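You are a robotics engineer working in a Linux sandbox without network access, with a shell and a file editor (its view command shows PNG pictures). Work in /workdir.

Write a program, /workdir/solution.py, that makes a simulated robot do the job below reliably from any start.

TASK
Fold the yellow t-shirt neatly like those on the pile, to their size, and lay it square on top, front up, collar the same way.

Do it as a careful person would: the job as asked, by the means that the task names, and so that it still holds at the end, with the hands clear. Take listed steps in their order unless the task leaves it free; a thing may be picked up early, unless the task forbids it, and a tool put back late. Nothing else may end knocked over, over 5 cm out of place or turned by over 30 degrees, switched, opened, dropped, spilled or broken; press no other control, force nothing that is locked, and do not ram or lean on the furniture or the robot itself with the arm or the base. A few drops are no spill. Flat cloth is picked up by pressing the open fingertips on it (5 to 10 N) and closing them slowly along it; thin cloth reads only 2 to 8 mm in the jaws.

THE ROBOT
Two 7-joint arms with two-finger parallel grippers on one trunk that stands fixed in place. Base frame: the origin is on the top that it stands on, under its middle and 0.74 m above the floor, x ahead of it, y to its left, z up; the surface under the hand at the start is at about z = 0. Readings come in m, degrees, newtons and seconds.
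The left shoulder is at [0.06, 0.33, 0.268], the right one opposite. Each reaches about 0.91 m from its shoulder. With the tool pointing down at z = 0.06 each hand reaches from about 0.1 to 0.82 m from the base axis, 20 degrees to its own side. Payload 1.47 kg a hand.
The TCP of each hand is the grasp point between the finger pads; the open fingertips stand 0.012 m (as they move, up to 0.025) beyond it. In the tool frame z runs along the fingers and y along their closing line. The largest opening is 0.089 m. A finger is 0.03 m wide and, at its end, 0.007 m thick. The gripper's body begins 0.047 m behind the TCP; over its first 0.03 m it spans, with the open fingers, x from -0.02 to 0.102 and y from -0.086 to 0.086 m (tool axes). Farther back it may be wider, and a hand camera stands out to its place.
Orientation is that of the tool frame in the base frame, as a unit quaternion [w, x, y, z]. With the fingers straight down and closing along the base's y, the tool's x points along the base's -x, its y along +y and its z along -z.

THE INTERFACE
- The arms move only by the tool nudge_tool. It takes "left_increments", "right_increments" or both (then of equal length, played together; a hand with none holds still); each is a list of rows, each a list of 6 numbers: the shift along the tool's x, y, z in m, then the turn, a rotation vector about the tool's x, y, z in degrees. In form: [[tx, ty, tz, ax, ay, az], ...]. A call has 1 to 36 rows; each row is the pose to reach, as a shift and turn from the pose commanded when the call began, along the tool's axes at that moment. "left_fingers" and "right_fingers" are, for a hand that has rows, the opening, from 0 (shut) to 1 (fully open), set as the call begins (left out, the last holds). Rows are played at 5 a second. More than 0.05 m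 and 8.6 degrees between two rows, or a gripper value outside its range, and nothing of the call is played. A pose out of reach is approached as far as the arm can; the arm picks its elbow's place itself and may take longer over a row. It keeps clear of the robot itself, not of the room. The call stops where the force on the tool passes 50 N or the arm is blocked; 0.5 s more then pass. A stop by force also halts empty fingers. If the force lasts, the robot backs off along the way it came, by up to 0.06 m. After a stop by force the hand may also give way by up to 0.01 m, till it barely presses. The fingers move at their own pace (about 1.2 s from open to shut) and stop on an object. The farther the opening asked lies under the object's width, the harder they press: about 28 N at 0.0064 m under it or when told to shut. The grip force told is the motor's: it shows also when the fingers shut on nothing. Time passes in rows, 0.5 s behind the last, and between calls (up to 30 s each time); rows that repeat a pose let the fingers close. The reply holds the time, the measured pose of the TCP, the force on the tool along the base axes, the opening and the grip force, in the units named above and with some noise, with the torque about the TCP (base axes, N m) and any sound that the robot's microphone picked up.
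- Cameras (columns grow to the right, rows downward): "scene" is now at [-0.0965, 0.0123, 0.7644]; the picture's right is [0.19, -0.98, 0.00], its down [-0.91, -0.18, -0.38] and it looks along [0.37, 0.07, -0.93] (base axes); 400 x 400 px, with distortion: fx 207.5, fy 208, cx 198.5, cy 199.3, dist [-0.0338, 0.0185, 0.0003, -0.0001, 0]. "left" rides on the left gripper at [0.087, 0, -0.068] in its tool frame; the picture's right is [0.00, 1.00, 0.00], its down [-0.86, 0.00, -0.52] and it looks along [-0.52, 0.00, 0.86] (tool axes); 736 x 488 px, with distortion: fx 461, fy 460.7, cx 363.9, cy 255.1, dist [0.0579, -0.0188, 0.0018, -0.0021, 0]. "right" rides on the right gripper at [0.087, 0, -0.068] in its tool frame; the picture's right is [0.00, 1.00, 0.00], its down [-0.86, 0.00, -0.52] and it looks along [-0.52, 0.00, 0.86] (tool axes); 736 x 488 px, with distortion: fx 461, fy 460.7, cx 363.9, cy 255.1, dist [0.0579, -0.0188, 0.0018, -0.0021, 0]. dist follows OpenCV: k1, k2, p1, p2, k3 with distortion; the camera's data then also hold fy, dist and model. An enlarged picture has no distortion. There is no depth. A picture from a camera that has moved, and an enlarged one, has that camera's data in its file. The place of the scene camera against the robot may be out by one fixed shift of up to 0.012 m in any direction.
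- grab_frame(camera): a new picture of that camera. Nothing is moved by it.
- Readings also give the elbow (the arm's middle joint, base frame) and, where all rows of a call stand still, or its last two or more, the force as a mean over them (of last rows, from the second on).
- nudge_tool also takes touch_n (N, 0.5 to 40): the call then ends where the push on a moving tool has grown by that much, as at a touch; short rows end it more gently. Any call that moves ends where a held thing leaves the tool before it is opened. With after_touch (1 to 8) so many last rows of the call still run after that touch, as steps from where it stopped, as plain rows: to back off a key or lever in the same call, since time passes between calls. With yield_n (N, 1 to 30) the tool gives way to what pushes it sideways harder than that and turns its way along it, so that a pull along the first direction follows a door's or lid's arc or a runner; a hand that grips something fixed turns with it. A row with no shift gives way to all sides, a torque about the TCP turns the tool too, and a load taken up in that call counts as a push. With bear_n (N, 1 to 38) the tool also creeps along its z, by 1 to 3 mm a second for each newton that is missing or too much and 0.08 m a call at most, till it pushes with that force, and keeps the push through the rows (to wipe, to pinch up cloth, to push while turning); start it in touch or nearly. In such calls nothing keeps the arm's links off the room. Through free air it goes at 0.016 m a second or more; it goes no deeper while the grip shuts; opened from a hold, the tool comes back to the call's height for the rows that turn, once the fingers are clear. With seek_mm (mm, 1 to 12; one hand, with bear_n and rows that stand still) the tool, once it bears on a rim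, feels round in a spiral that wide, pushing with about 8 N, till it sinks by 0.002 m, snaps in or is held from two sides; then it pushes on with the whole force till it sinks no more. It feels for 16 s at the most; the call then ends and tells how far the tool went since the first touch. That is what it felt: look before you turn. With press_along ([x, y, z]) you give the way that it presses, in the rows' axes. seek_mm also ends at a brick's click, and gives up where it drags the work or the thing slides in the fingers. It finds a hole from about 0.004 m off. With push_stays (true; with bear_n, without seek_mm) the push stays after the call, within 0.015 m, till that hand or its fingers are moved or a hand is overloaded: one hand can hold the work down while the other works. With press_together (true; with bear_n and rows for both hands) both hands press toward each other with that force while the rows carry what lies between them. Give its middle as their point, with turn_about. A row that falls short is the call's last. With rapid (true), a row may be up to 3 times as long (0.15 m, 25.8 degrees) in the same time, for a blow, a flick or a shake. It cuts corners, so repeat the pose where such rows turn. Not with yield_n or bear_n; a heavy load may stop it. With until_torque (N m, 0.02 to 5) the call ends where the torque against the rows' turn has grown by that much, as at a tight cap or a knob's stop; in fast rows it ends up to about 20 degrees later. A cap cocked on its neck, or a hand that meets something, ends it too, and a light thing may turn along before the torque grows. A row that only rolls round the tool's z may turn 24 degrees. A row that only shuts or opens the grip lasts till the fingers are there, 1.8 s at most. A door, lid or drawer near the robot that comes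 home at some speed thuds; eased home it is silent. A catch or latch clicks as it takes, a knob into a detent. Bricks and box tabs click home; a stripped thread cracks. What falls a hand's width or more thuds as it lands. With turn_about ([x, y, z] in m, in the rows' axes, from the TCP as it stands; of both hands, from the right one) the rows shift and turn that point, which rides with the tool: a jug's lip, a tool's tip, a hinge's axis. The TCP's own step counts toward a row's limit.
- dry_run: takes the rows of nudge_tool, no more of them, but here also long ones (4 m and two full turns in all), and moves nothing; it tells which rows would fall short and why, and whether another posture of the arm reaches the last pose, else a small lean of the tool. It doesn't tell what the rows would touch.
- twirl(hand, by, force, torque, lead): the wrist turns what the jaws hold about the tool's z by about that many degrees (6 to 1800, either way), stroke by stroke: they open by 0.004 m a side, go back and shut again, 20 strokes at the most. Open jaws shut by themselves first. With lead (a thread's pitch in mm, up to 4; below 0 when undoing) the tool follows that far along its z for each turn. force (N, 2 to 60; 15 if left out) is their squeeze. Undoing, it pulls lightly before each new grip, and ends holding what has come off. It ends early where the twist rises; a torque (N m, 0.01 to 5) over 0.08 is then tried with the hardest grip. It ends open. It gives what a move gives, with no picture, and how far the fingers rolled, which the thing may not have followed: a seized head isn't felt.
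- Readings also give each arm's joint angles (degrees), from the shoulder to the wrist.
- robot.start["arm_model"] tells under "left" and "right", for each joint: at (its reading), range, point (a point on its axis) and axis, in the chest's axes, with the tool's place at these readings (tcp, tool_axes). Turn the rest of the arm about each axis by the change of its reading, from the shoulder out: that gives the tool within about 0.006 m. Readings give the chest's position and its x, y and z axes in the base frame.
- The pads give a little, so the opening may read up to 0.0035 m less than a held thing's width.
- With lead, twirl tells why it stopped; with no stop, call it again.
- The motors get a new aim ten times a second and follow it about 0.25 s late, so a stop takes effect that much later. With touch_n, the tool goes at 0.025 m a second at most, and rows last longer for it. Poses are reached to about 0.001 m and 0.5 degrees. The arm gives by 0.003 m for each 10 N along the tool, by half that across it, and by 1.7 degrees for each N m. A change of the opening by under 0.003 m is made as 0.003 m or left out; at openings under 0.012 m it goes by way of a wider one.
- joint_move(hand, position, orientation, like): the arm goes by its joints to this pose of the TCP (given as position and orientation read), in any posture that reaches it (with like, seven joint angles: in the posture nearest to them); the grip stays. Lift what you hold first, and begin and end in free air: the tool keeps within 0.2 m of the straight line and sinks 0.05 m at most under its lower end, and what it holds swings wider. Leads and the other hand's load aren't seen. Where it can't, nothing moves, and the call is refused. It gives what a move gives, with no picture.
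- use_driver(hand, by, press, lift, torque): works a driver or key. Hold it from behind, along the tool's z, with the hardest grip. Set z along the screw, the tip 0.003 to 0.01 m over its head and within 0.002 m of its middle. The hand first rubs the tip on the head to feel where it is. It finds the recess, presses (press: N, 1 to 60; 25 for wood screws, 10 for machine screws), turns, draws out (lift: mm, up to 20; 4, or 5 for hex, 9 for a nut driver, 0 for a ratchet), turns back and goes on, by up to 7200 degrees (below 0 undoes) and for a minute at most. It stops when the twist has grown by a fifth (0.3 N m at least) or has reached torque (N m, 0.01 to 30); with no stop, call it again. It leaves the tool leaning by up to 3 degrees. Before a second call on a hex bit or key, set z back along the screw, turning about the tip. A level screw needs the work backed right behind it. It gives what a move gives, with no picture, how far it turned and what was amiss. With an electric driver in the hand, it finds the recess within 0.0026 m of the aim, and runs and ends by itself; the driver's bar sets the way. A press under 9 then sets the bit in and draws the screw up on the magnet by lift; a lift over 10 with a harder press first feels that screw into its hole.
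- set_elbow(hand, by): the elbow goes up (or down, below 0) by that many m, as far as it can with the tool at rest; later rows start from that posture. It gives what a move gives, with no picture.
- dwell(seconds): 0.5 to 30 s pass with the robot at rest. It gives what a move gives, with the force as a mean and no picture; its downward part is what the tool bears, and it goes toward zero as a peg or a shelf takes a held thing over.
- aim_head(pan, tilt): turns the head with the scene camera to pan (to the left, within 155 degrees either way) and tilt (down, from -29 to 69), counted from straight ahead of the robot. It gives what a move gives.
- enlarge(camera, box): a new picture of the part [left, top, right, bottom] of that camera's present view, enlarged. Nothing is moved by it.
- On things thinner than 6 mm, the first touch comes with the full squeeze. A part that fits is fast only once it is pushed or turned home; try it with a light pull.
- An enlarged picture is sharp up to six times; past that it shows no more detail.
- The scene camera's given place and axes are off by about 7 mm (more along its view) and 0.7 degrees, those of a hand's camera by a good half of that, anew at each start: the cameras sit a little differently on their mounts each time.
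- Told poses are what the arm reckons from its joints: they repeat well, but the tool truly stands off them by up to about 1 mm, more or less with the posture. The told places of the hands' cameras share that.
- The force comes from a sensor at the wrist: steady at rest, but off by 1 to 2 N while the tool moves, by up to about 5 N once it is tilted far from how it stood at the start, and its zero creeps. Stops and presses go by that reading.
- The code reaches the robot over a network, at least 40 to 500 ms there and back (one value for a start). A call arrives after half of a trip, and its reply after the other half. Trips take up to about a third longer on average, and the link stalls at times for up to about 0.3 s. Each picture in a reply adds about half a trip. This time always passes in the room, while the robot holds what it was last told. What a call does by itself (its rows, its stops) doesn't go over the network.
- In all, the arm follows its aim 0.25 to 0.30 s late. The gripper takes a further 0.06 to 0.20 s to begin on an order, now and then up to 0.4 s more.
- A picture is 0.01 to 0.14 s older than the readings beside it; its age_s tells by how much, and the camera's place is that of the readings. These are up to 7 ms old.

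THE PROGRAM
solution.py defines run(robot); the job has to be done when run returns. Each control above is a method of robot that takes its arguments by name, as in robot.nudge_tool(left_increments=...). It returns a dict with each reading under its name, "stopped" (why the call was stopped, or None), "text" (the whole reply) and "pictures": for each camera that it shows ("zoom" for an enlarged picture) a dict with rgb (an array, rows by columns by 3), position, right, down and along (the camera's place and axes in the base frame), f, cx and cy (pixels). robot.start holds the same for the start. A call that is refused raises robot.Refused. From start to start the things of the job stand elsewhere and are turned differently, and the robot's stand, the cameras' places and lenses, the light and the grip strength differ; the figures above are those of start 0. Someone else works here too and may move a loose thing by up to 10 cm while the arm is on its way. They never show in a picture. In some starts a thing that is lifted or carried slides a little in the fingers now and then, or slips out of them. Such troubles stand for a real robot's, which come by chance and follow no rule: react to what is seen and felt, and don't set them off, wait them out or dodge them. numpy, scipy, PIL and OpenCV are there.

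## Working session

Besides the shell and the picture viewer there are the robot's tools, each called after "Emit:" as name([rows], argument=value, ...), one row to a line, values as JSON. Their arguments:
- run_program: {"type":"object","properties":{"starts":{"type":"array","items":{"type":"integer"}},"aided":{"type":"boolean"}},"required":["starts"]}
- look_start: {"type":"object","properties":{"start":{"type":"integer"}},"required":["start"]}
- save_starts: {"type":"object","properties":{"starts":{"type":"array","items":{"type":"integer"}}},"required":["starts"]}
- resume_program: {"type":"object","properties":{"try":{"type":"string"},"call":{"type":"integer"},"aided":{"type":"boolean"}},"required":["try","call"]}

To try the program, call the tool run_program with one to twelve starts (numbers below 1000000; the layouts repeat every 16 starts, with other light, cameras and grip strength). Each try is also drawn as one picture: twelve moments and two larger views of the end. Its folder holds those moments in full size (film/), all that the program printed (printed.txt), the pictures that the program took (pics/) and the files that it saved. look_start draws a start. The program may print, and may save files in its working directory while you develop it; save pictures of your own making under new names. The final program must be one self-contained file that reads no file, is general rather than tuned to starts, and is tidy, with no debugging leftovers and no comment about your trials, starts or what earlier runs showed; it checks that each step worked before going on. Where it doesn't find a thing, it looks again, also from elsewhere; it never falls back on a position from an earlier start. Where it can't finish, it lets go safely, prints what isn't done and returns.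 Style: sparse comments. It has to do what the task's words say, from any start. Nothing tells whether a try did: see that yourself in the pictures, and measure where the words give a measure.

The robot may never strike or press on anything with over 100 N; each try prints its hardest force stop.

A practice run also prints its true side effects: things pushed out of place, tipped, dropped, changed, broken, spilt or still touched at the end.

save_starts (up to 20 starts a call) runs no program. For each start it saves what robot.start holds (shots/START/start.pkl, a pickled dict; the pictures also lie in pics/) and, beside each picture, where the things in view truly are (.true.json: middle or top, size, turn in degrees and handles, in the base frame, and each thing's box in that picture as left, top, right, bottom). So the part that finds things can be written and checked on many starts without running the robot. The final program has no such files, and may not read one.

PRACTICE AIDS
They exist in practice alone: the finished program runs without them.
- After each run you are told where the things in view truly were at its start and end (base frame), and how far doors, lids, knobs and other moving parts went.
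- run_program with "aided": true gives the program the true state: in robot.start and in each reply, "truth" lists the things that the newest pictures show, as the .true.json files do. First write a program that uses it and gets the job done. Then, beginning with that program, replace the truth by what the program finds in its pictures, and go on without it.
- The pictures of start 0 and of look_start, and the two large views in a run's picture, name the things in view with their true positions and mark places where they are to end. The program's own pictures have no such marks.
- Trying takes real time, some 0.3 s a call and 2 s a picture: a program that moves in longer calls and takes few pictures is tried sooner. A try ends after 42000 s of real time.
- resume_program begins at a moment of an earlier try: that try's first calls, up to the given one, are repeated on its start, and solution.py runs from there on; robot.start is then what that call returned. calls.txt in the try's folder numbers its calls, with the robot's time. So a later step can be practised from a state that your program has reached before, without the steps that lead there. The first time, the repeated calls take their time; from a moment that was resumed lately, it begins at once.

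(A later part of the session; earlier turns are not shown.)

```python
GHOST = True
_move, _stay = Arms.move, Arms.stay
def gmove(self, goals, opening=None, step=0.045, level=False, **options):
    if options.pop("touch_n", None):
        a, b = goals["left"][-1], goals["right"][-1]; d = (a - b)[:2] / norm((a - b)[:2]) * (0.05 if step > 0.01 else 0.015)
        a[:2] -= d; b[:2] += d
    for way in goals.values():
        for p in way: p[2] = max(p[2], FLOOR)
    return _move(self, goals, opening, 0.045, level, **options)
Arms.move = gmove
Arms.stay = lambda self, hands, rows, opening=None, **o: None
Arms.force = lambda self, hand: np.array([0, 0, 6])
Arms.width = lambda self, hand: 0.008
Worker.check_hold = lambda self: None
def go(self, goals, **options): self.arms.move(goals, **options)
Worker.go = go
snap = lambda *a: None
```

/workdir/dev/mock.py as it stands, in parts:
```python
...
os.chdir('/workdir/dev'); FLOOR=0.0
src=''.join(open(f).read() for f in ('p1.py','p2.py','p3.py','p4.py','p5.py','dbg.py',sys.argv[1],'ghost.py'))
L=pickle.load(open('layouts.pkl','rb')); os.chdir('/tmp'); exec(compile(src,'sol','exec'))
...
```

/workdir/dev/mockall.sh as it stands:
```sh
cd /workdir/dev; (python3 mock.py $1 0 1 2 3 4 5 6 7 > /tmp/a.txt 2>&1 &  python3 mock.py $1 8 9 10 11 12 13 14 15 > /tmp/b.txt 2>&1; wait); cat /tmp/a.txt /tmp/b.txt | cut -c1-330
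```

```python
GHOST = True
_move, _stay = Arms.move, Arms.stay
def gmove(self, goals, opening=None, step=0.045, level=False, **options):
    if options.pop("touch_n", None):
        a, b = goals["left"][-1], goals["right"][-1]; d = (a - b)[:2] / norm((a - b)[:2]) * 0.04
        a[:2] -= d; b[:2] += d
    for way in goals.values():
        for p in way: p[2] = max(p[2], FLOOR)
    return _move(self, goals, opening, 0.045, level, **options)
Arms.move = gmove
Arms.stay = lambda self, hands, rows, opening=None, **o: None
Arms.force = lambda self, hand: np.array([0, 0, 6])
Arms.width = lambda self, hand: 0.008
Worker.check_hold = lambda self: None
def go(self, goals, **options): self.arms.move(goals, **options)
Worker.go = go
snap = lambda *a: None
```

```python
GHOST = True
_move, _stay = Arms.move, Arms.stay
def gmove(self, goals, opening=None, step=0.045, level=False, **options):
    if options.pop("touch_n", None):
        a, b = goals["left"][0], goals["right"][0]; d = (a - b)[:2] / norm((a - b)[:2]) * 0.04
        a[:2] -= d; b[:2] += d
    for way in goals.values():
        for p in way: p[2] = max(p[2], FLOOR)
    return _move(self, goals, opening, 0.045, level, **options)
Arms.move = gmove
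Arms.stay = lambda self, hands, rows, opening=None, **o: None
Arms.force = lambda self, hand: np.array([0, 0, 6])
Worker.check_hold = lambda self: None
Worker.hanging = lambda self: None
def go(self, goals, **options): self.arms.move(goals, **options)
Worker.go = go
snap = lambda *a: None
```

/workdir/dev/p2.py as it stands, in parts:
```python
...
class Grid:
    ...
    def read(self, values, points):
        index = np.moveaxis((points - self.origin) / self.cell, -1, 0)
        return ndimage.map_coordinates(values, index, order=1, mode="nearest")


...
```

```bash
cd /workdir/dev; python3 - <<'E'
s=open('ghost.py').read()
s=s.replace("Arms.stay = lambda self, hands, rows, opening=None, **o: None","def gstay(self, hands, rows, opening=None, **o):\n    if opening is not None: CALLS.append(('nudge_tool', {'left_fingers': opening}, self.state))\nArms.stay = gstay")
open('ghost.py','w').write(s)
E
time bash mockall.sh e9.py > /tmp/mock.txt; grep -v "^done" /tmp/mock.txt | grep -E "sim|LEANS|FAULTS|Error|line"
```

```text
0 sim 121 cpu 37
   LEANS |z0.02 o 0 0 b 0 0 y 0 2|z0.30 o -6 -6 b 0 -4 y 0 2|z0.13 o -6 -5 b 0 -22 y -4 2|z0.06 o -6 -5 b 0 -31 y -10 4|z0.06 o -6 -5 b 0 -31 y -10 4
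1 sim 124 cpu 32
      FAULTS [0.    0.    0.    0.    0.    0.011 0.    0.    0.   ] {'l': [0.19, 0.38, 0.25, 76.0, -33.49, 1.65], 'r': [0.15, 0.25, 0.25, -79.19, -13.16, 6.97]} #48 {} rows=8 t=114.2 real=68 
   LEANS |z0.02 o 0 0 b 0 0 y 0 0|z0.30 o -3 -3 b 0 0 y 0 12|z0.30 o -4 -3 b -8 -1 y 0 20|z0.30 o -4 -3 b -22 0 y 0 22|z0.30 o -6 -5 b -28 0 y 0 22|z0.23 o -6 -2 b -27 -9 y 0 22|z0.06 o -3 -3 b -1 0 y 0 4|z0.06 o -3 -3 b -1 0 y 0 4
2 sim 127 cpu 28
   LEANS |z0.02 o 0 0 b 0 0 y 0 0|z0.30 o -7 -6 b -3 0 y 0 9|z0.30 o -7 -6 b -10 0 y 0 18|z0.30 o -7 -6 b -17 0 y 0 21|z0.30 o -7 -6 b -22 0 y 0 23|z0.23 o -7 -2 b -22 -10 y 0 23|z0.06 o -7 -6 b -6 -3 y 0 5|z0.06 o -7 -6 b -6 -3 y 0 5
3 sim 124 cpu 24
   LEANS |z0.02 o 0 0 b 0 0 y 0 1|z0.30 o -5 -3 b 0 -2 y 0 1|z0.30 o -5 -5 b -2 0 y 0 1|z0.30 o 1 -6 b -27 0 y 0 1|z0.22 o -6 -6 b -24 0 y 0 1|z0.06 o -7 -6 b -9 0 y 0 1|z0.06 o -7 -6 b -9 0 y 0 1
4 sim 125 cpu 31
   LEANS |z0.02 o 0 0 b 0 0 y 0 0|z0.30 o -7 -6 b -3 0 y 0 7|z0.30 o -7 -7 b -13 0 y 0 6|z0.30 o -7 -6 b -21 0 y 0 4|z0.30 o -6 -6 b -26 0 y 0 1|z0.06 o -7 -6 b -7 0 y 0 0|z0.06 o -7 -6 b -7 0 y 0 0
5 sim 123 cpu 24
   LEANS |z0.02 o 0 0 b 0 0 y 0 0|z0.30 o -7 -6 b -1 0 y 0 0|z0.30 o -7 -6 b -12 0 y 0 0|z0.30 o -6 -6 b -23 0 y 0 0|z0.30 o -6 -6 b -28 0 y 0 0|z0.06 o -6 -7 b 0 14 y 0 0|z0.06 o -6 -7 b 0 14 y 0 0
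6 sim 120 cpu 38
   LEANS |z0.02 o 0 0 b 0 0 y 0 0|z0.30 o -18 -6 b 2 0 y -18 0|z0.06 o -8 -6 b -2 1 y -32 0|z0.06 o -8 -6 b -2 1 y -32 0
7 sim 122 cpu 25
   LEANS |z0.02 o -10 -11 b 0 0 y 0 0|z0.30 o -7 -7 b -14 10 y 0 0|z0.06 o -7 -8 b -3 18 y 0 0|z0.06 o -7 -8 b -3 18 y 0 0
8 sim 122 cpu 28
   LEANS |z0.02 o 18 -14 b 8 0 y -24 0|z0.30 o -6 -3 b 9 -1 y -24 7|z0.30 o -5 -4 b -2 -2 y -24 18|z0.30 o -5 -4 b -2 -2 y -24 29|z0.30 o -4 -4 b -8 -2 y -24 32|z0.06 o -8 -9 b -3 -2 y -24 9|z0.06 o -8 -9 b -3 -2 y -24 9
9 sim 130 cpu 33
   LEANS |z0.02 o 13 -11 b 3 0 y -15 0|z0.30 o -7 5 b 5 -9 y -15 5|z0.30 o -8 8 b 0 -8 y -15 14|z0.30 o -6 4 b -1 -4 y -15 23|z0.30 o 6 -6 b -31 -1 y -15 23|z0.23 o 8 -5 b -29 0 y -15 23|z0.06 o -4 -4 b -1 0 y -15 0|z0.06 o -4 -4 b -1 0 y -15 0
10 sim 128 cpu 26
      FAULTS [0.    0.012 0.    0.    0.    0.    0.    0.    0.   ] {'l': [0.16, 0.29, 0.25, 109.0, -42.44, -15.07], 'r': [0.2, 0.16, 0.25, -71.0, -1.3, 3.78]} #50 {} rows=11 t=117.2 real=87 
   LEANS |z0.02 o 0 0 b 0 0 y 0 0|z0.30 o -3 -3 b 0 0 y 0 0|z0.30 o 0 -3 b -26 0 y 0 0|z0.30 o 2 -3 b -37 0 y 0 0|z0.23 o -3 -3 b -37 0 y 0 0|z0.06 o -3 -3 b -12 0 y 0 0|z0.06 o -3 -3 b -12 0 y 0 0
11 sim 129 cpu 26
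   LEANS |z0.02 o 0 0 b 0 0 y 0 0|z0.30 o -7 -6 b -4 -2 y 0 4|z0.30 o -7 -6 b -12 0 y 0 7|z0.30 o -7 -6 b -21 0 y 0 6|z0.30 o -7 -6 b -24 0 y 0 6|z0.30 o -6 -6 b -27 0 y 0 4|z0.06 o -7 -6 b -8 0 y 0 0|z0.06 o -7 -6 b -8 0 y 0 0
12 sim 135 cpu 32
      FAULTS [0.    0.    0.    0.    0.    0.    0.041 0.    0.   ] {'l': [0.39, 0.04, 0.28, -180.0, 0.0, 0.0], 'r': [0.42, -0.33, 0.24, -175.69, 0.19, 3.22]} #1 {} rows=3 t=1.3 real=113 
      FAULTS [0.001 0.015 0.    0.    0.    0.    0.    0.    0.002] {'l': [0.16, 0.34, 0.25, 50.52, -40.62, 18.37], 'r': [0.16, 0.2, 0.25, -76.52, 3.31, 8.61]} #55 {} rows=20 t=126.7 real=145 
   LEANS |z0.02 o 19 -9 b 16 -1 y -41 11|z0.30 o -9 8 b 23 -22 y -46 12|z0.30 o -11 9 b 4 -28 y -41 18|z0.30 o -8 10 b 1 -19 y -41 25|z0.30 o -3 -4 b -3 -2 y -41 26|z0.30 o 7 -6 b -17 -1 y -41 15|z0.30 o 14 -6 b -27 -1 y -41 11|z0.30 o 16 -8 b -33 0 y -41 11|z0.06 o -1 -6 b -5 0 y -41 11|z0.06 o -1 -6 b -5 0 y -41 11
13 sim 122 cpu 32
   LEANS |z0.02 o 0 0 b 0 0 y 0 0|z0.30 o -9 -9 b 0 0 y 0 0|z0.13 o -10 -9 b 0 -14 y 0 0|z0.06 o -9 -9 b 0 -23 y -5 0|z0.06 o -9 -9 b 0 -23 y -5 0
14 sim 127 cpu 36
      FAULTS [0.041 0.    0.    0.    0.    0.    0.    0.    0.   ] {'l': [0.57, -0.4, 0.02, -70.0, 32.91, -48.5], 'r': [0.35, -0.48, 0.02, -70.0, -0.01, 0.0]} #25 {} rows=8 t=60.7 real=197 
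      FAULTS [0.008 0.    0.    0.    0.    0.    0.    0.    0.   ] {'l': [0.57, -0.4, 0.06, -70.0, 34.14, -50.71], 'r': [0.35, -0.48, 0.06, -70.0, -0.01, 0.0]} #26 {} rows=3 t=62.0 real=197 
   LEANS |z0.02 o 0 0 b 0 0 y 0 0|z0.30 o -2 1 b 0 -7 y 0 0|z0.30 o -2 0 b 0 -5 y 0 0|z0.30 o 8 -5 b -8 0 y -19 0|z0.23 o 8 -4 b -11 0 y -17 0|z0.16 o 1 0 b -7 -3 y -7 0|z0.06 o -3 -3 b -4 -2 y 0 0|z0.06 o -3 -3 b -4 -2 y 0 0
15 sim 119 cpu 33
      FAULTS [0.    0.    0.    0.009 0.001 0.    0.    0.    0.   ] {'l': [0.73, 0.3, 0.41, 157.15, 51.04, -0.7], 'r': [0.69, 0.07, 0.41, 170.0, 26.62, 17.65]} #18 {} rows=28 t=55.6 real=237 
   LEANS |z0.02 o -13 15 b 0 5 y 0 19|z0.30 o -5 -4 b 0 -1 y 0 19|z0.30 o -5 -4 b 0 -1 y 0 19|z0.16 o -6 -6 b 0 0 y -6 19|z0.06 o -6 -6 b 0 -2 y -19 19|z0.06 o -6 -6 b 0 -2 y -19 19
real	4m8.173s
user	6m35.983s
sys	0m16.218s
```

```bash
cd /workdir/dev; grep -E "sim|PLAN" /tmp/mock.txt | cut -c1-170; cat plans.py | head -30; python3 plans.py
```

```text
0 sim 121 cpu 37
   STEP spread   PLAN cost 0.202 [ 0.259  0.19   0.    43.752  0.215] {'left': -90, 'right': -90} [ 0.64 -0.18] 0.0 1.0 crowd 0.002 cpu 1.5
   STEP by_hem   PLAN cost 0.465 [ 0.447 -0.18   0.     0.     0.236] {'left': 0, 'right': 0} [0.48 0.34] 90.0 -1.0 crowd 0.010 cpu 1.4
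   STEP tuck   PLAN cost 0.400 [ 0.558  0.168  0.    -0.02   0.373] {'left': -90, 'right': 90} [0.48 0.1 ] 60.0 1.0 crowd 0.005 cpu 1.7
   PLAN cost 0.407 [ 0.402  0.169  0.    -0.02   0.372] {'left': -89, 'right': 90} [ 0.4  -0.04] -120.0 -1.0 crowd 0.009 cpu 1.7
   STEP stack   PLAN cost 0.385 [  0.446   0.053   0.    -29.835   0.139] {'left': 90, 'right': -90} [ 0.129 -0.158] 180.0 -1.0 crowd 0.000 cpu 0.0
1 sim 124 cpu 32
   STEP spread   PLAN cost 0.023 [ 0.286  0.035  0.    53.829  0.215] {'left': -89, 'right': -90} [ 0.28 -0.24] -170.0 -1.0 crowd 0.000 cpu 0.9
   STEP by_hem   PLAN cost 0.600 [ 0.471 -0.207  0.     9.549  0.236] {'left': 0, 'right': 0} [ 0.48 -0.26] -60.0 1.0 crowd 0.005 cpu 1.4
   STEP tuck   PLAN cost 0.585 [ 0.327 -0.151  0.    30.039  0.373] {'left': -90, 'right': -90} [ 0.34 -0.22] -140.0 -1.0 crowd 0.005 cpu 1.2
   PLAN cost 0.573 [ 0.462 -0.073  0.    30.039  0.374] {'left': -90, 'right': 90} [ 0.44 -0.06] 50.0 1.0 crowd 0.004 cpu 1.2
   STEP stack   PLAN cost 0.581 [  0.404  -0.111   0.    -40.034   0.138] {'left': 89, 'right': -90} [0.374 0.262] 346.0 1.0 crowd 0.000 cpu 0.0
2 sim 127 cpu 28
   STEP spread   PLAN cost 0.015 [ 0.373  0.005  0.    11.327  0.213] {'left': 89, 'right': 89} [ 0.3  -0.28] -180.0 -1.0 crowd 0.000 cpu 0.8
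   STEP by_hem   PLAN cost 0.564 [ 0.493 -0.279  0.     0.     0.236] {'left': 0, 'right': 0} [ 0.46 -0.28] -60.0 1.0 crowd 0.007 cpu 1.4
   STEP tuck   PLAN cost 0.540 [ 0.307 -0.171  0.    30.039  0.373] {'left': -89, 'right': 90} [ 0.32 -0.14] -120.0 -1.0 crowd 0.006 cpu 1.0
   PLAN cost 0.522 [ 0.442 -0.093  0.    30.039  0.374] {'left': -90, 'right': 90} [ 0.4  -0.04] 60.0 1.0 crowd 0.004 cpu 0.9
   STEP stack   PLAN cost 0.524 [  0.376  -0.092   0.    -30.215   0.139] {'left': 89, 'right': -90} [0.389 0.264] 344.0 1.0 crowd 0.000 cpu 0.0
3 sim 124 cpu 24
   STEP spread   PLAN cost 0.015 [ 0.287 -0.122  0.    24.253  0.214] {'left': -89, 'right': -89} [ 0.26 -0.32] -170.0 -1.0 crowd 0.000 cpu 0.8
   STEP by_hem   PLAN cost 0.358 [ 0.451 -0.287  0.     9.549  0.236] {'left': 0, 'right': 0} [ 0.44 -0.34] -70.0 1.0 crowd 0.004 cpu 1.3
   STEP tuck   PLAN cost 0.320 [ 0.308 -0.206  0.    20.275  0.371] {'left': -89, 'right': 90} [ 0.32 -0.14] -120.0 -1.0 crowd 0.011 cpu 0.9
   PLAN cost 0.305 [ 0.454 -0.153  0.    20.275  0.374] {'left': -89, 'right': 90} [ 0.42 -0.14] 40.0 1.0 crowd 0.002 cpu 0.9
   STEP stack   PLAN cost 0.303 [  0.378  -0.181   0.    -50.197   0.138] {'left': 90, 'right': -89} [0.425 0.262] 23.0 1.0 crowd 0.000 cpu 0.0
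4 sim 125 cpu 31
   STEP spread   PLAN cost 0.023 [ 0.244 -0.017  0.    42.131  0.214] {'left': -90, 'right': -90} [ 0.28 -0.22] -170.0 -1.0 crowd 0.000 cpu 0.8
   STEP by_hem   PLAN cost 0.473 [ 0.471 -0.187  0.     9.549  0.236] {'left': 0, 'right': 0} [ 0.46 -0.24] -60.0 1.0 crowd 0.005 cpu 1.4
   STEP tuck   PLAN cost 0.460 [ 0.307 -0.131  0.    30.039  0.373] {'left': -90, 'right': 89} [ 0.32 -0.18] -130.0 -1.0 crowd 0.005 cpu 1.1
   PLAN cost 0.440 [ 0.442 -0.053  0.    30.039  0.374] {'left': -89, 'right': 89} [ 0.42 -0.06] 50.0 1.0 crowd 0.004 cpu 1.1
   STEP stack   PLAN cost 0.444 [  0.387  -0.108   0.    -40.034   0.138] {'left': 90, 'right': -89} [0.403 0.317] 3.0 1.0 crowd 0.000 cpu 0.0
5 sim 123 cpu 24
   STEP spread   PLAN cost 0.006 [ 0.355  0.058  0.    28.069  0.213] {'left': -89, 'right': -90} [ 0.28 -0.24] -160.0 -1.0 crowd 0.000 cpu 1.2
   STEP by_hem   PLAN cost 0.404 [ 0.462 -0.174  0.    19.885  0.236] {'left': 0, 'right': 0} [ 0.48 -0.28] -60.0 1.0 crowd 0.005 cpu 1.4
   STEP tuck   PLAN cost 0.391 [ 0.33  -0.168  0.    30.039  0.375] {'left': -89, 'right': 89} [ 0.34 -0.16] -130.0 -1.0 crowd 0.005 cpu 1.5
   PLAN cost 0.379 [ 0.457 -0.093  0.    30.039  0.375] {'left': -90, 'right': 89} [ 0.46 -0.14] 40.0 1.0 crowd 0.003 cpu 1.4
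   STEP stack   PLAN cost 0.383 [  0.42   -0.183   0.    -50.197   0.138] {'left': 90, 'right': -90} [0.404 0.409] 29.0 1.0 crowd 0.000 cpu 0.0
6 sim 120 cpu 38
   STEP spread   PLAN cost 0.055 [ 0.296 -0.147  0.    85.427  0.214] {'left': -89, 'right': -89} [0.54 0.02] 30.0 1.0 crowd 0.003 cpu 1.3
   STEP by_hem   PLAN cost 0.159 [ 0.373 -0.076  0.    30.029  0.236] {'left': 0, 'right': 0} [0.26 0.1 ] 140.0 -1.0 crowd 0.005 cpu 1.4
   STEP tuck   PLAN cost 0.133 [ 0.441  0.049  0.    49.902  0.373] {'left': -89, 'right': -90} [0.46 0.  ] 60.0 1.0 crowd 0.001 cpu 1.1
   PLAN cost 0.128 [ 0.34  -0.07   0.    49.902  0.373] {'left': -89, 'right': -90} [ 0.4  -0.12] -120.0 -1.0 crowd 0.000 cpu 1.0
   STEP stack   PLAN cost 0.139 [  0.427  -0.063   0.    -29.835   0.139] {'left': 89, 'right': -89} [ 0.334 -0.436] 211.0 -1.0 crowd 0.000 cpu 0.0
7 sim 122 cpu 25
   STEP spread   PLAN cost 0.037 [ 0.198 -0.092  0.    69.957  0.214] {'left': -90, 'right': -90} [0.52 0.08] 50.0 1.0 crowd 0.005 cpu 1.2
   STEP by_hem   PLAN cost 0.426 [ 0.396 -0.068  0.    50.048  0.237] {'left': 0, 'right': 0} [0.26 0.2 ] 130.0 -1.0 crowd 0.023 cpu 1.4
   STEP tuck   PLAN cost 0.327 [ 0.43   0.119  0.    39.914  0.373] {'left': -90, 'right': -90} [0.52 0.02] 60.0 1.0 crowd 0.001 cpu 1.0
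   PLAN cost 0.379 [ 0.31   0.018  0.    39.914  0.374] {'left': -89, 'right': -90} [ 0.42 -0.12] -120.0 -1.0 crowd 0.000 cpu 1.0
   STEP stack   PLAN cost 0.340 [  0.487  -0.027   0.    -29.835   0.139] {'left': -89, 'right': -89} [ 0.336 -0.408] 243.0 -1.0 crowd 0.000 cpu 0.0
8 sim 122 cpu 28
   STEP spread   PLAN cost 0.010 [ 0.303 -0.203  0.    25.786  0.214] {'left': -89, 'right': -89} [ 0.3  -0.28] -170.0 -1.0 crowd 0.000 cpu 1.2
   STEP by_hem   PLAN cost 0.274 [ 0.491 -0.247  0.     9.549  0.236] {'left': 0, 'right': 0} [ 0.42 -0.44] -70.0 1.0 crowd 0.017 cpu 1.4
   STEP tuck   PLAN cost 0.142 [ 0.291 -0.303  0.    20.275  0.374] {'left': -89, 'right': -90} [ 0.38 -0.32] -160.0 -1.0 crowd 0.006 cpu 1.2
   PLAN cost 0.120 [ 0.43  -0.253  0.    20.275  0.376] {'left': -89, 'right': -90} [ 0.5  -0.28] 20.0 1.0 crowd 0.000 cpu 1.2
   STEP stack   PLAN cost 0.141 [  0.452  -0.303   0.    -69.921   0.139] {'left': 90, 'right': -89} [0.412 0.072] 328.0 1.0 crowd 0.000 cpu 0.0
9 sim 130 cpu 33
   STEP spread   PLAN cost 0.100 [ 0.209 -0.176  0.    36.809  0.215] {'left': -90, 'right': -90} [ 0.26 -0.36] -180.0 -1.0 crowd 0.000 cpu 0.7
   STEP by_hem   PLAN cost 0.604 [ 0.453 -0.36   0.     0.     0.236] {'left': 0, 'right': 0} [ 0.4  -0.42] -80.0 1.0 crowd 0.031 cpu 1.4
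   STEP tuck   PLAN cost 0.458 [ 0.293 -0.266  0.    10.198  0.372] {'left': -89, 'right': 89} [ 0.32 -0.26] -160.0 -1.0 crowd 0.006 cpu 1.0
   PLAN cost 0.445 [ 0.447 -0.237  0.    10.198  0.373] {'left': -89, 'right': 90} [ 0.46 -0.28] 20.0 1.0 crowd 0.002 cpu 1.0
   STEP stack   PLAN cost 0.483 [  0.404  -0.305   0.    -69.921   0.139] {'left': 89, 'right': -89} [0.322 0.11 ] 348.0 1.0 crowd 0.000 cpu 0.0
10 sim 128 cpu 26
   STEP spread   PLAN cost 0.031 [ 0.28   0.015  0.    31.94   0.213] {'left': -89, 'right': -90} [ 0.26 -0.3 ] -180.0 -1.0 crowd 0.000 cpu 0.6
   STEP by_hem   PLAN cost 0.628 [ 0.453 -0.299  0.     0.     0.236] {'left': 0, 'right': 0} [ 0.42 -0.28] -70.0 1.0 crowd 0.023 cpu 1.4
   STEP tuck   PLAN cost 0.545 [ 0.291 -0.143  0.    20.275  0.374] {'left': -90, 'right': 89} [ 0.32 -0.08] -100.0 -1.0 crowd 0.013 cpu 0.9
   PLAN cost 0.519 [ 0.43  -0.093  0.    20.275  0.376] {'left': -89, 'right': 89} [ 0.36 -0.06] 60.0 1.0 crowd 0.005 cpu 1.0
   STEP stack   PLAN cost 0.488 [  0.338  -0.109   0.    -30.215   0.139] {'left': 90, 'right': -89} [0.379 0.296] 19.0 1.0 crowd 0.000 cpu 0.0
11 sim 129 cpu 26
   STEP spread   PLAN cost 0.020 [ 0.305 -0.011  0.    19.773  0.212] {'left': 90, 'right': 90} [ 0.26 -0.36] -180.0 -1.0 crowd 0.000 cpu 0.7
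   STEP by_hem   PLAN cost 0.649 [ 0.453 -0.36   0.     0.     0.236] {'left': 0, 'right': 0} [ 0.42 -0.38] -80.0 1.0 crowd 0.024 cpu 1.4
   STEP tuck   PLAN cost 0.556 [ 0.313 -0.226  0.    10.198  0.372] {'left': -90, 'right': 90} [ 0.34 -0.06] -90.0 -1.0 crowd 0.004 cpu 0.9
   PLAN cost 0.525 [ 0.467 -0.197  0.    10.198  0.373] {'left': -89, 'right': 90} [ 0.36 -0.04] 60.0 1.0 crowd 0.005 cpu 0.9
   STEP stack   PLAN cost 0.513 [  0.335  -0.092   0.    -30.215   0.139] {'left': 90, 'right': -89} [0.391 0.329] 2.0 1.0 crowd 0.000 cpu 0.0
12 sim 135 cpu 32
   STEP spread   PLAN cost 0.081 [ 0.266 -0.051  0.    36.301  0.216] {'left': -89, 'right': -90} [ 0.2 -0.3] -180.0 -1.0 crowd 0.000 cpu 0.6
   STEP by_hem   PLAN cost 0.917 [ 0.393 -0.299  0.     0.     0.236] {'left': 0, 'right': 0} [ 0.36 -0.4 ] -80.0 1.0 crowd 0.029 cpu 1.4
   STEP tuck   PLAN cost 0.767 [ 0.253 -0.246  0.    10.198  0.372] {'left': -89, 'right': 90} [ 0.28 -0.38] -180.0 -1.0 crowd 0.003 cpu 1.0
   PLAN cost 0.681 [ 0.407 -0.217  0.    10.198  0.373] {'left': -90, 'right': 90} [ 0.42 -0.38] 0.0 1.0 crowd 0.003 cpu 1.0
   STEP stack   PLAN cost 0.702 [  0.363  -0.385   0.    -90.017   0.138] {'left': 90, 'right': -90} [0.371 0.28 ] 2.0 1.0 crowd 0.000 cpu 0.0
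13 sim 122 cpu 32
   STEP spread   PLAN cost 0.268 [ 0.21   0.154  0.    48.734  0.216] {'left': -90, 'right': -90} [ 0.66 -0.16] 0.0 1.0 crowd 0.005 cpu 1.3
   STEP by_hem   PLAN cost 0.305 [ 0.467 -0.16   0.     0.     0.236] {'left': 0, 'right': 0} [0.48 0.34] 90.0 -1.0 crowd 0.005 cpu 1.5
   STEP tuck   PLAN cost 0.247 [ 0.554  0.167  0.    -0.02   0.375] {'left': -90, 'right': 90} [0.5 0.1] 60.0 1.0 crowd 0.010 cpu 1.8
   PLAN cost 0.252 [ 0.406  0.167  0.    -0.02   0.375] {'left': -90, 'right': 90} [ 0.4  -0.04] -120.0 -1.0 crowd 0.004 cpu 1.6
   STEP stack   PLAN cost 0.233 [  0.465   0.054   0.    -29.835   0.139] {'left': 90, 'right': -90} [ 0.17  -0.158] 180.0 -1.0 crowd 0.000 cpu 0.0
14 sim 127 cpu 36
   STEP spread   PLAN cost 0.011 [ 0.287 -0.151  0.    32.799  0.216] {'left': -89, 'right': -89} [ 0.28 -0.32] -170.0 -1.0 crowd 0.000 cpu 0.8
   STEP by_hem   PLAN cost 0.388 [ 0.471 -0.287  0.     9.549  0.236] {'left': 0, 'right': 0} [ 0.46 -0.44] -70.0 1.0 crowd 0.005 cpu 1.4
   STEP tuck   PLAN cost 0.244 [ 0.328 -0.306  0.    20.275  0.371] {'left': -90, 'right': -90} [ 0.36 -0.3 ] -160.0 -1.0 crowd 0.006 cpu 1.0
   PLAN cost 0.221 [ 0.474 -0.253  0.    20.275  0.374] {'left': -90, 'right': 89} [ 0.46 -0.24] 30.0 1.0 crowd 0.002 cpu 1.0
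   STEP stack   PLAN cost 0.241 [  0.413  -0.273   0.    -60.147   0.139] {'left': 90, 'right': -90} [0.356 0.114] 23.0 1.0 crowd 0.000 cpu 0.0
15 sim 119 cpu 33
   STEP spread   PLAN cost 0.146 [ 0.292  0.257  0.    30.812  0.214] {'left': 90, 'right': 90} [0.62 0.3 ] -10.0 1.0 crowd 0.001 cpu 1.4
   STEP by_hem   PLAN cost 0.323 [ 0.43   0.333  0.    -9.832  0.236] {'left': 180, 'right': 180} [0.28 0.26] 170.0 -1.0 crowd 0.005 cpu 1.4
   STEP tuck   PLAN cost 0.344 [ 0.463  0.303  0.    79.802  0.375] {'left': -89, 'right': 89} [0.52 0.2 ] 50.0 1.0 crowd 0.005 cpu 3.4
   PLAN cost 0.216 [   0.437    0.157    0.    -100.198    0.375] {'left': -90, 'right': 90} [0.54 0.24] -30.0 1.0 crowd 0.004 cpu 3.4
   STEP stack   PLAN cost 0.121 [ 0.49   0.262  0.    59.941  0.138] {'left': 90, 'right': -90} [ 0.177 -0.073] 196.0 -1.0 crowd 0.000 cpu 0.0
import pickle,numpy as np
exec(''.join(open('/workdir/dev/'+f).read() for f in ('p1.py','p2.py','p3.py')))
L=pickle.load(open('/workdir/dev/layouts.pkl','rb')); ims=[]
for n in range(16):
    im=np.full((330,450,3),255,np.uint8); px=lambda p:np.stack([225-np.asarray(p)[...,1]*300,280-np.asarray(p)[...,0]*300],-1).astype(np.int32)
    l=L[n]; cv2.polylines(im,[px(l['table'])],True,(0,0,0),1)
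    P=Pile(l['pile']+0.1145*unit(l['p']),l['p'],.189,.229); cv2.fillPoly(im,[px(P.corners)],(200,120,60)); cv2.circle(im,tuple(px(P.neck)),4,(0,0,0),-1)
    for b in BASE.values(): cv2.circle(im,tuple(px(b)),20,(100,100,100),-1)
    for name,neck,h in pickle.load(open(f'/tmp/frames{n}.pkl','rb')):
        F=Frame(neck,h); sh,c={'spread':(np.array([(.21,.19),(.15,.435),(-.15,.435),(-.21,.19)]),(0,160,0)),'tuck':(STRIP,(0,0,255)),'stack':(None,0),'by_hem':(SHIRT,(0,170,220))}.get(name,(SHIRT,(200,0,200)))
        if sh is not None: cv2.polylines(im,[px(F.at(*sh.T))],True,c,2)
    cv2.putText(im,str(n),(5,20),0,0.7,(0,0,0),2); ims.append(im)
cv2.imwrite('/tmp/m.png',np.vstack([np.hstack(ims[i:i+4]) for i in range(0,16,4)]))
```

View /tmp/m.png

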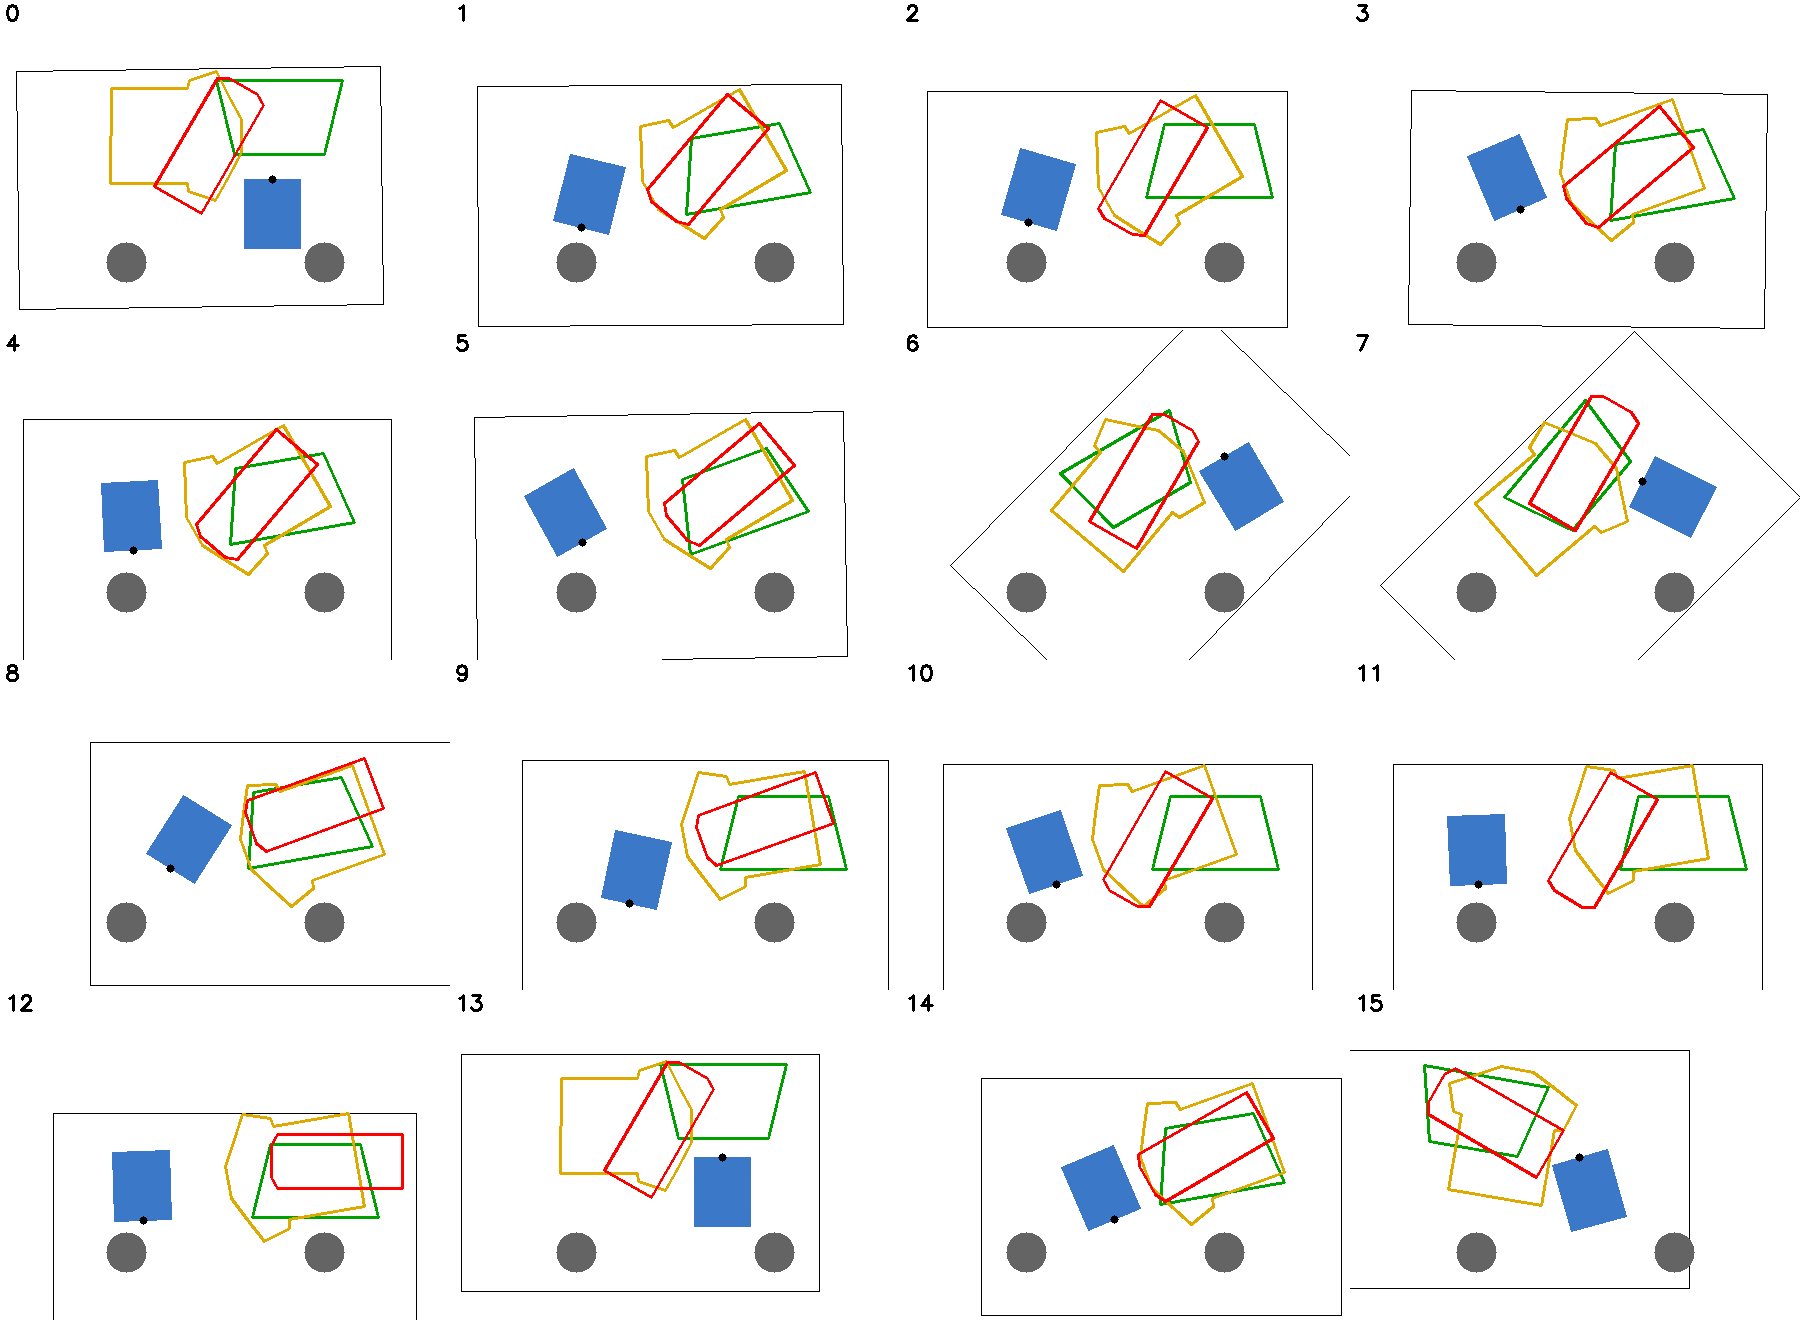

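```bash
cd /workdir; ls; ls dev; wc -l dev/p*.py dev/dbg.py dev/e9.py; ls runs | tail -15
```

```text
dev
pics
runs
shots
solution.py
start0
dbg.py
e1.py
e2.py
e3.py
e4.py
e5.py
e6.py
e7.py
e8.py
e9.py
ends.py
ghost.py
hng.py
layouts.pkl
lib0.py
lib1.py
looks.py
mock.py
mockall.sh
mont.py
old
p1.py
p2.py
p3.py
p4.py
p5.py
pinches.py
plans.py
rect.py
stk.py
strips.py
t1.py
t10.py
t11.py
t12.py
t13.py
t2.py
t3.py
t4.py
t5.py
t6.py
t7.py
t8.py
t9.py
tables.pkl
tck.py
util.py
  294 dev/p1.py
  104 dev/p2.py
  353 dev/p3.py
  163 dev/p4.py
  168 dev/p5.py
   17 dev/pinches.py
   13 dev/plans.py
   99 dev/dbg.py
   35 dev/e9.py
 1246 total
013_start6
013_start7
013_start8
014_start0
014_start1
014_start10
014_start11
014_start12
014_start13
014_start15
014_start3
014_start6
014_start7
014_start8
014_start9
```

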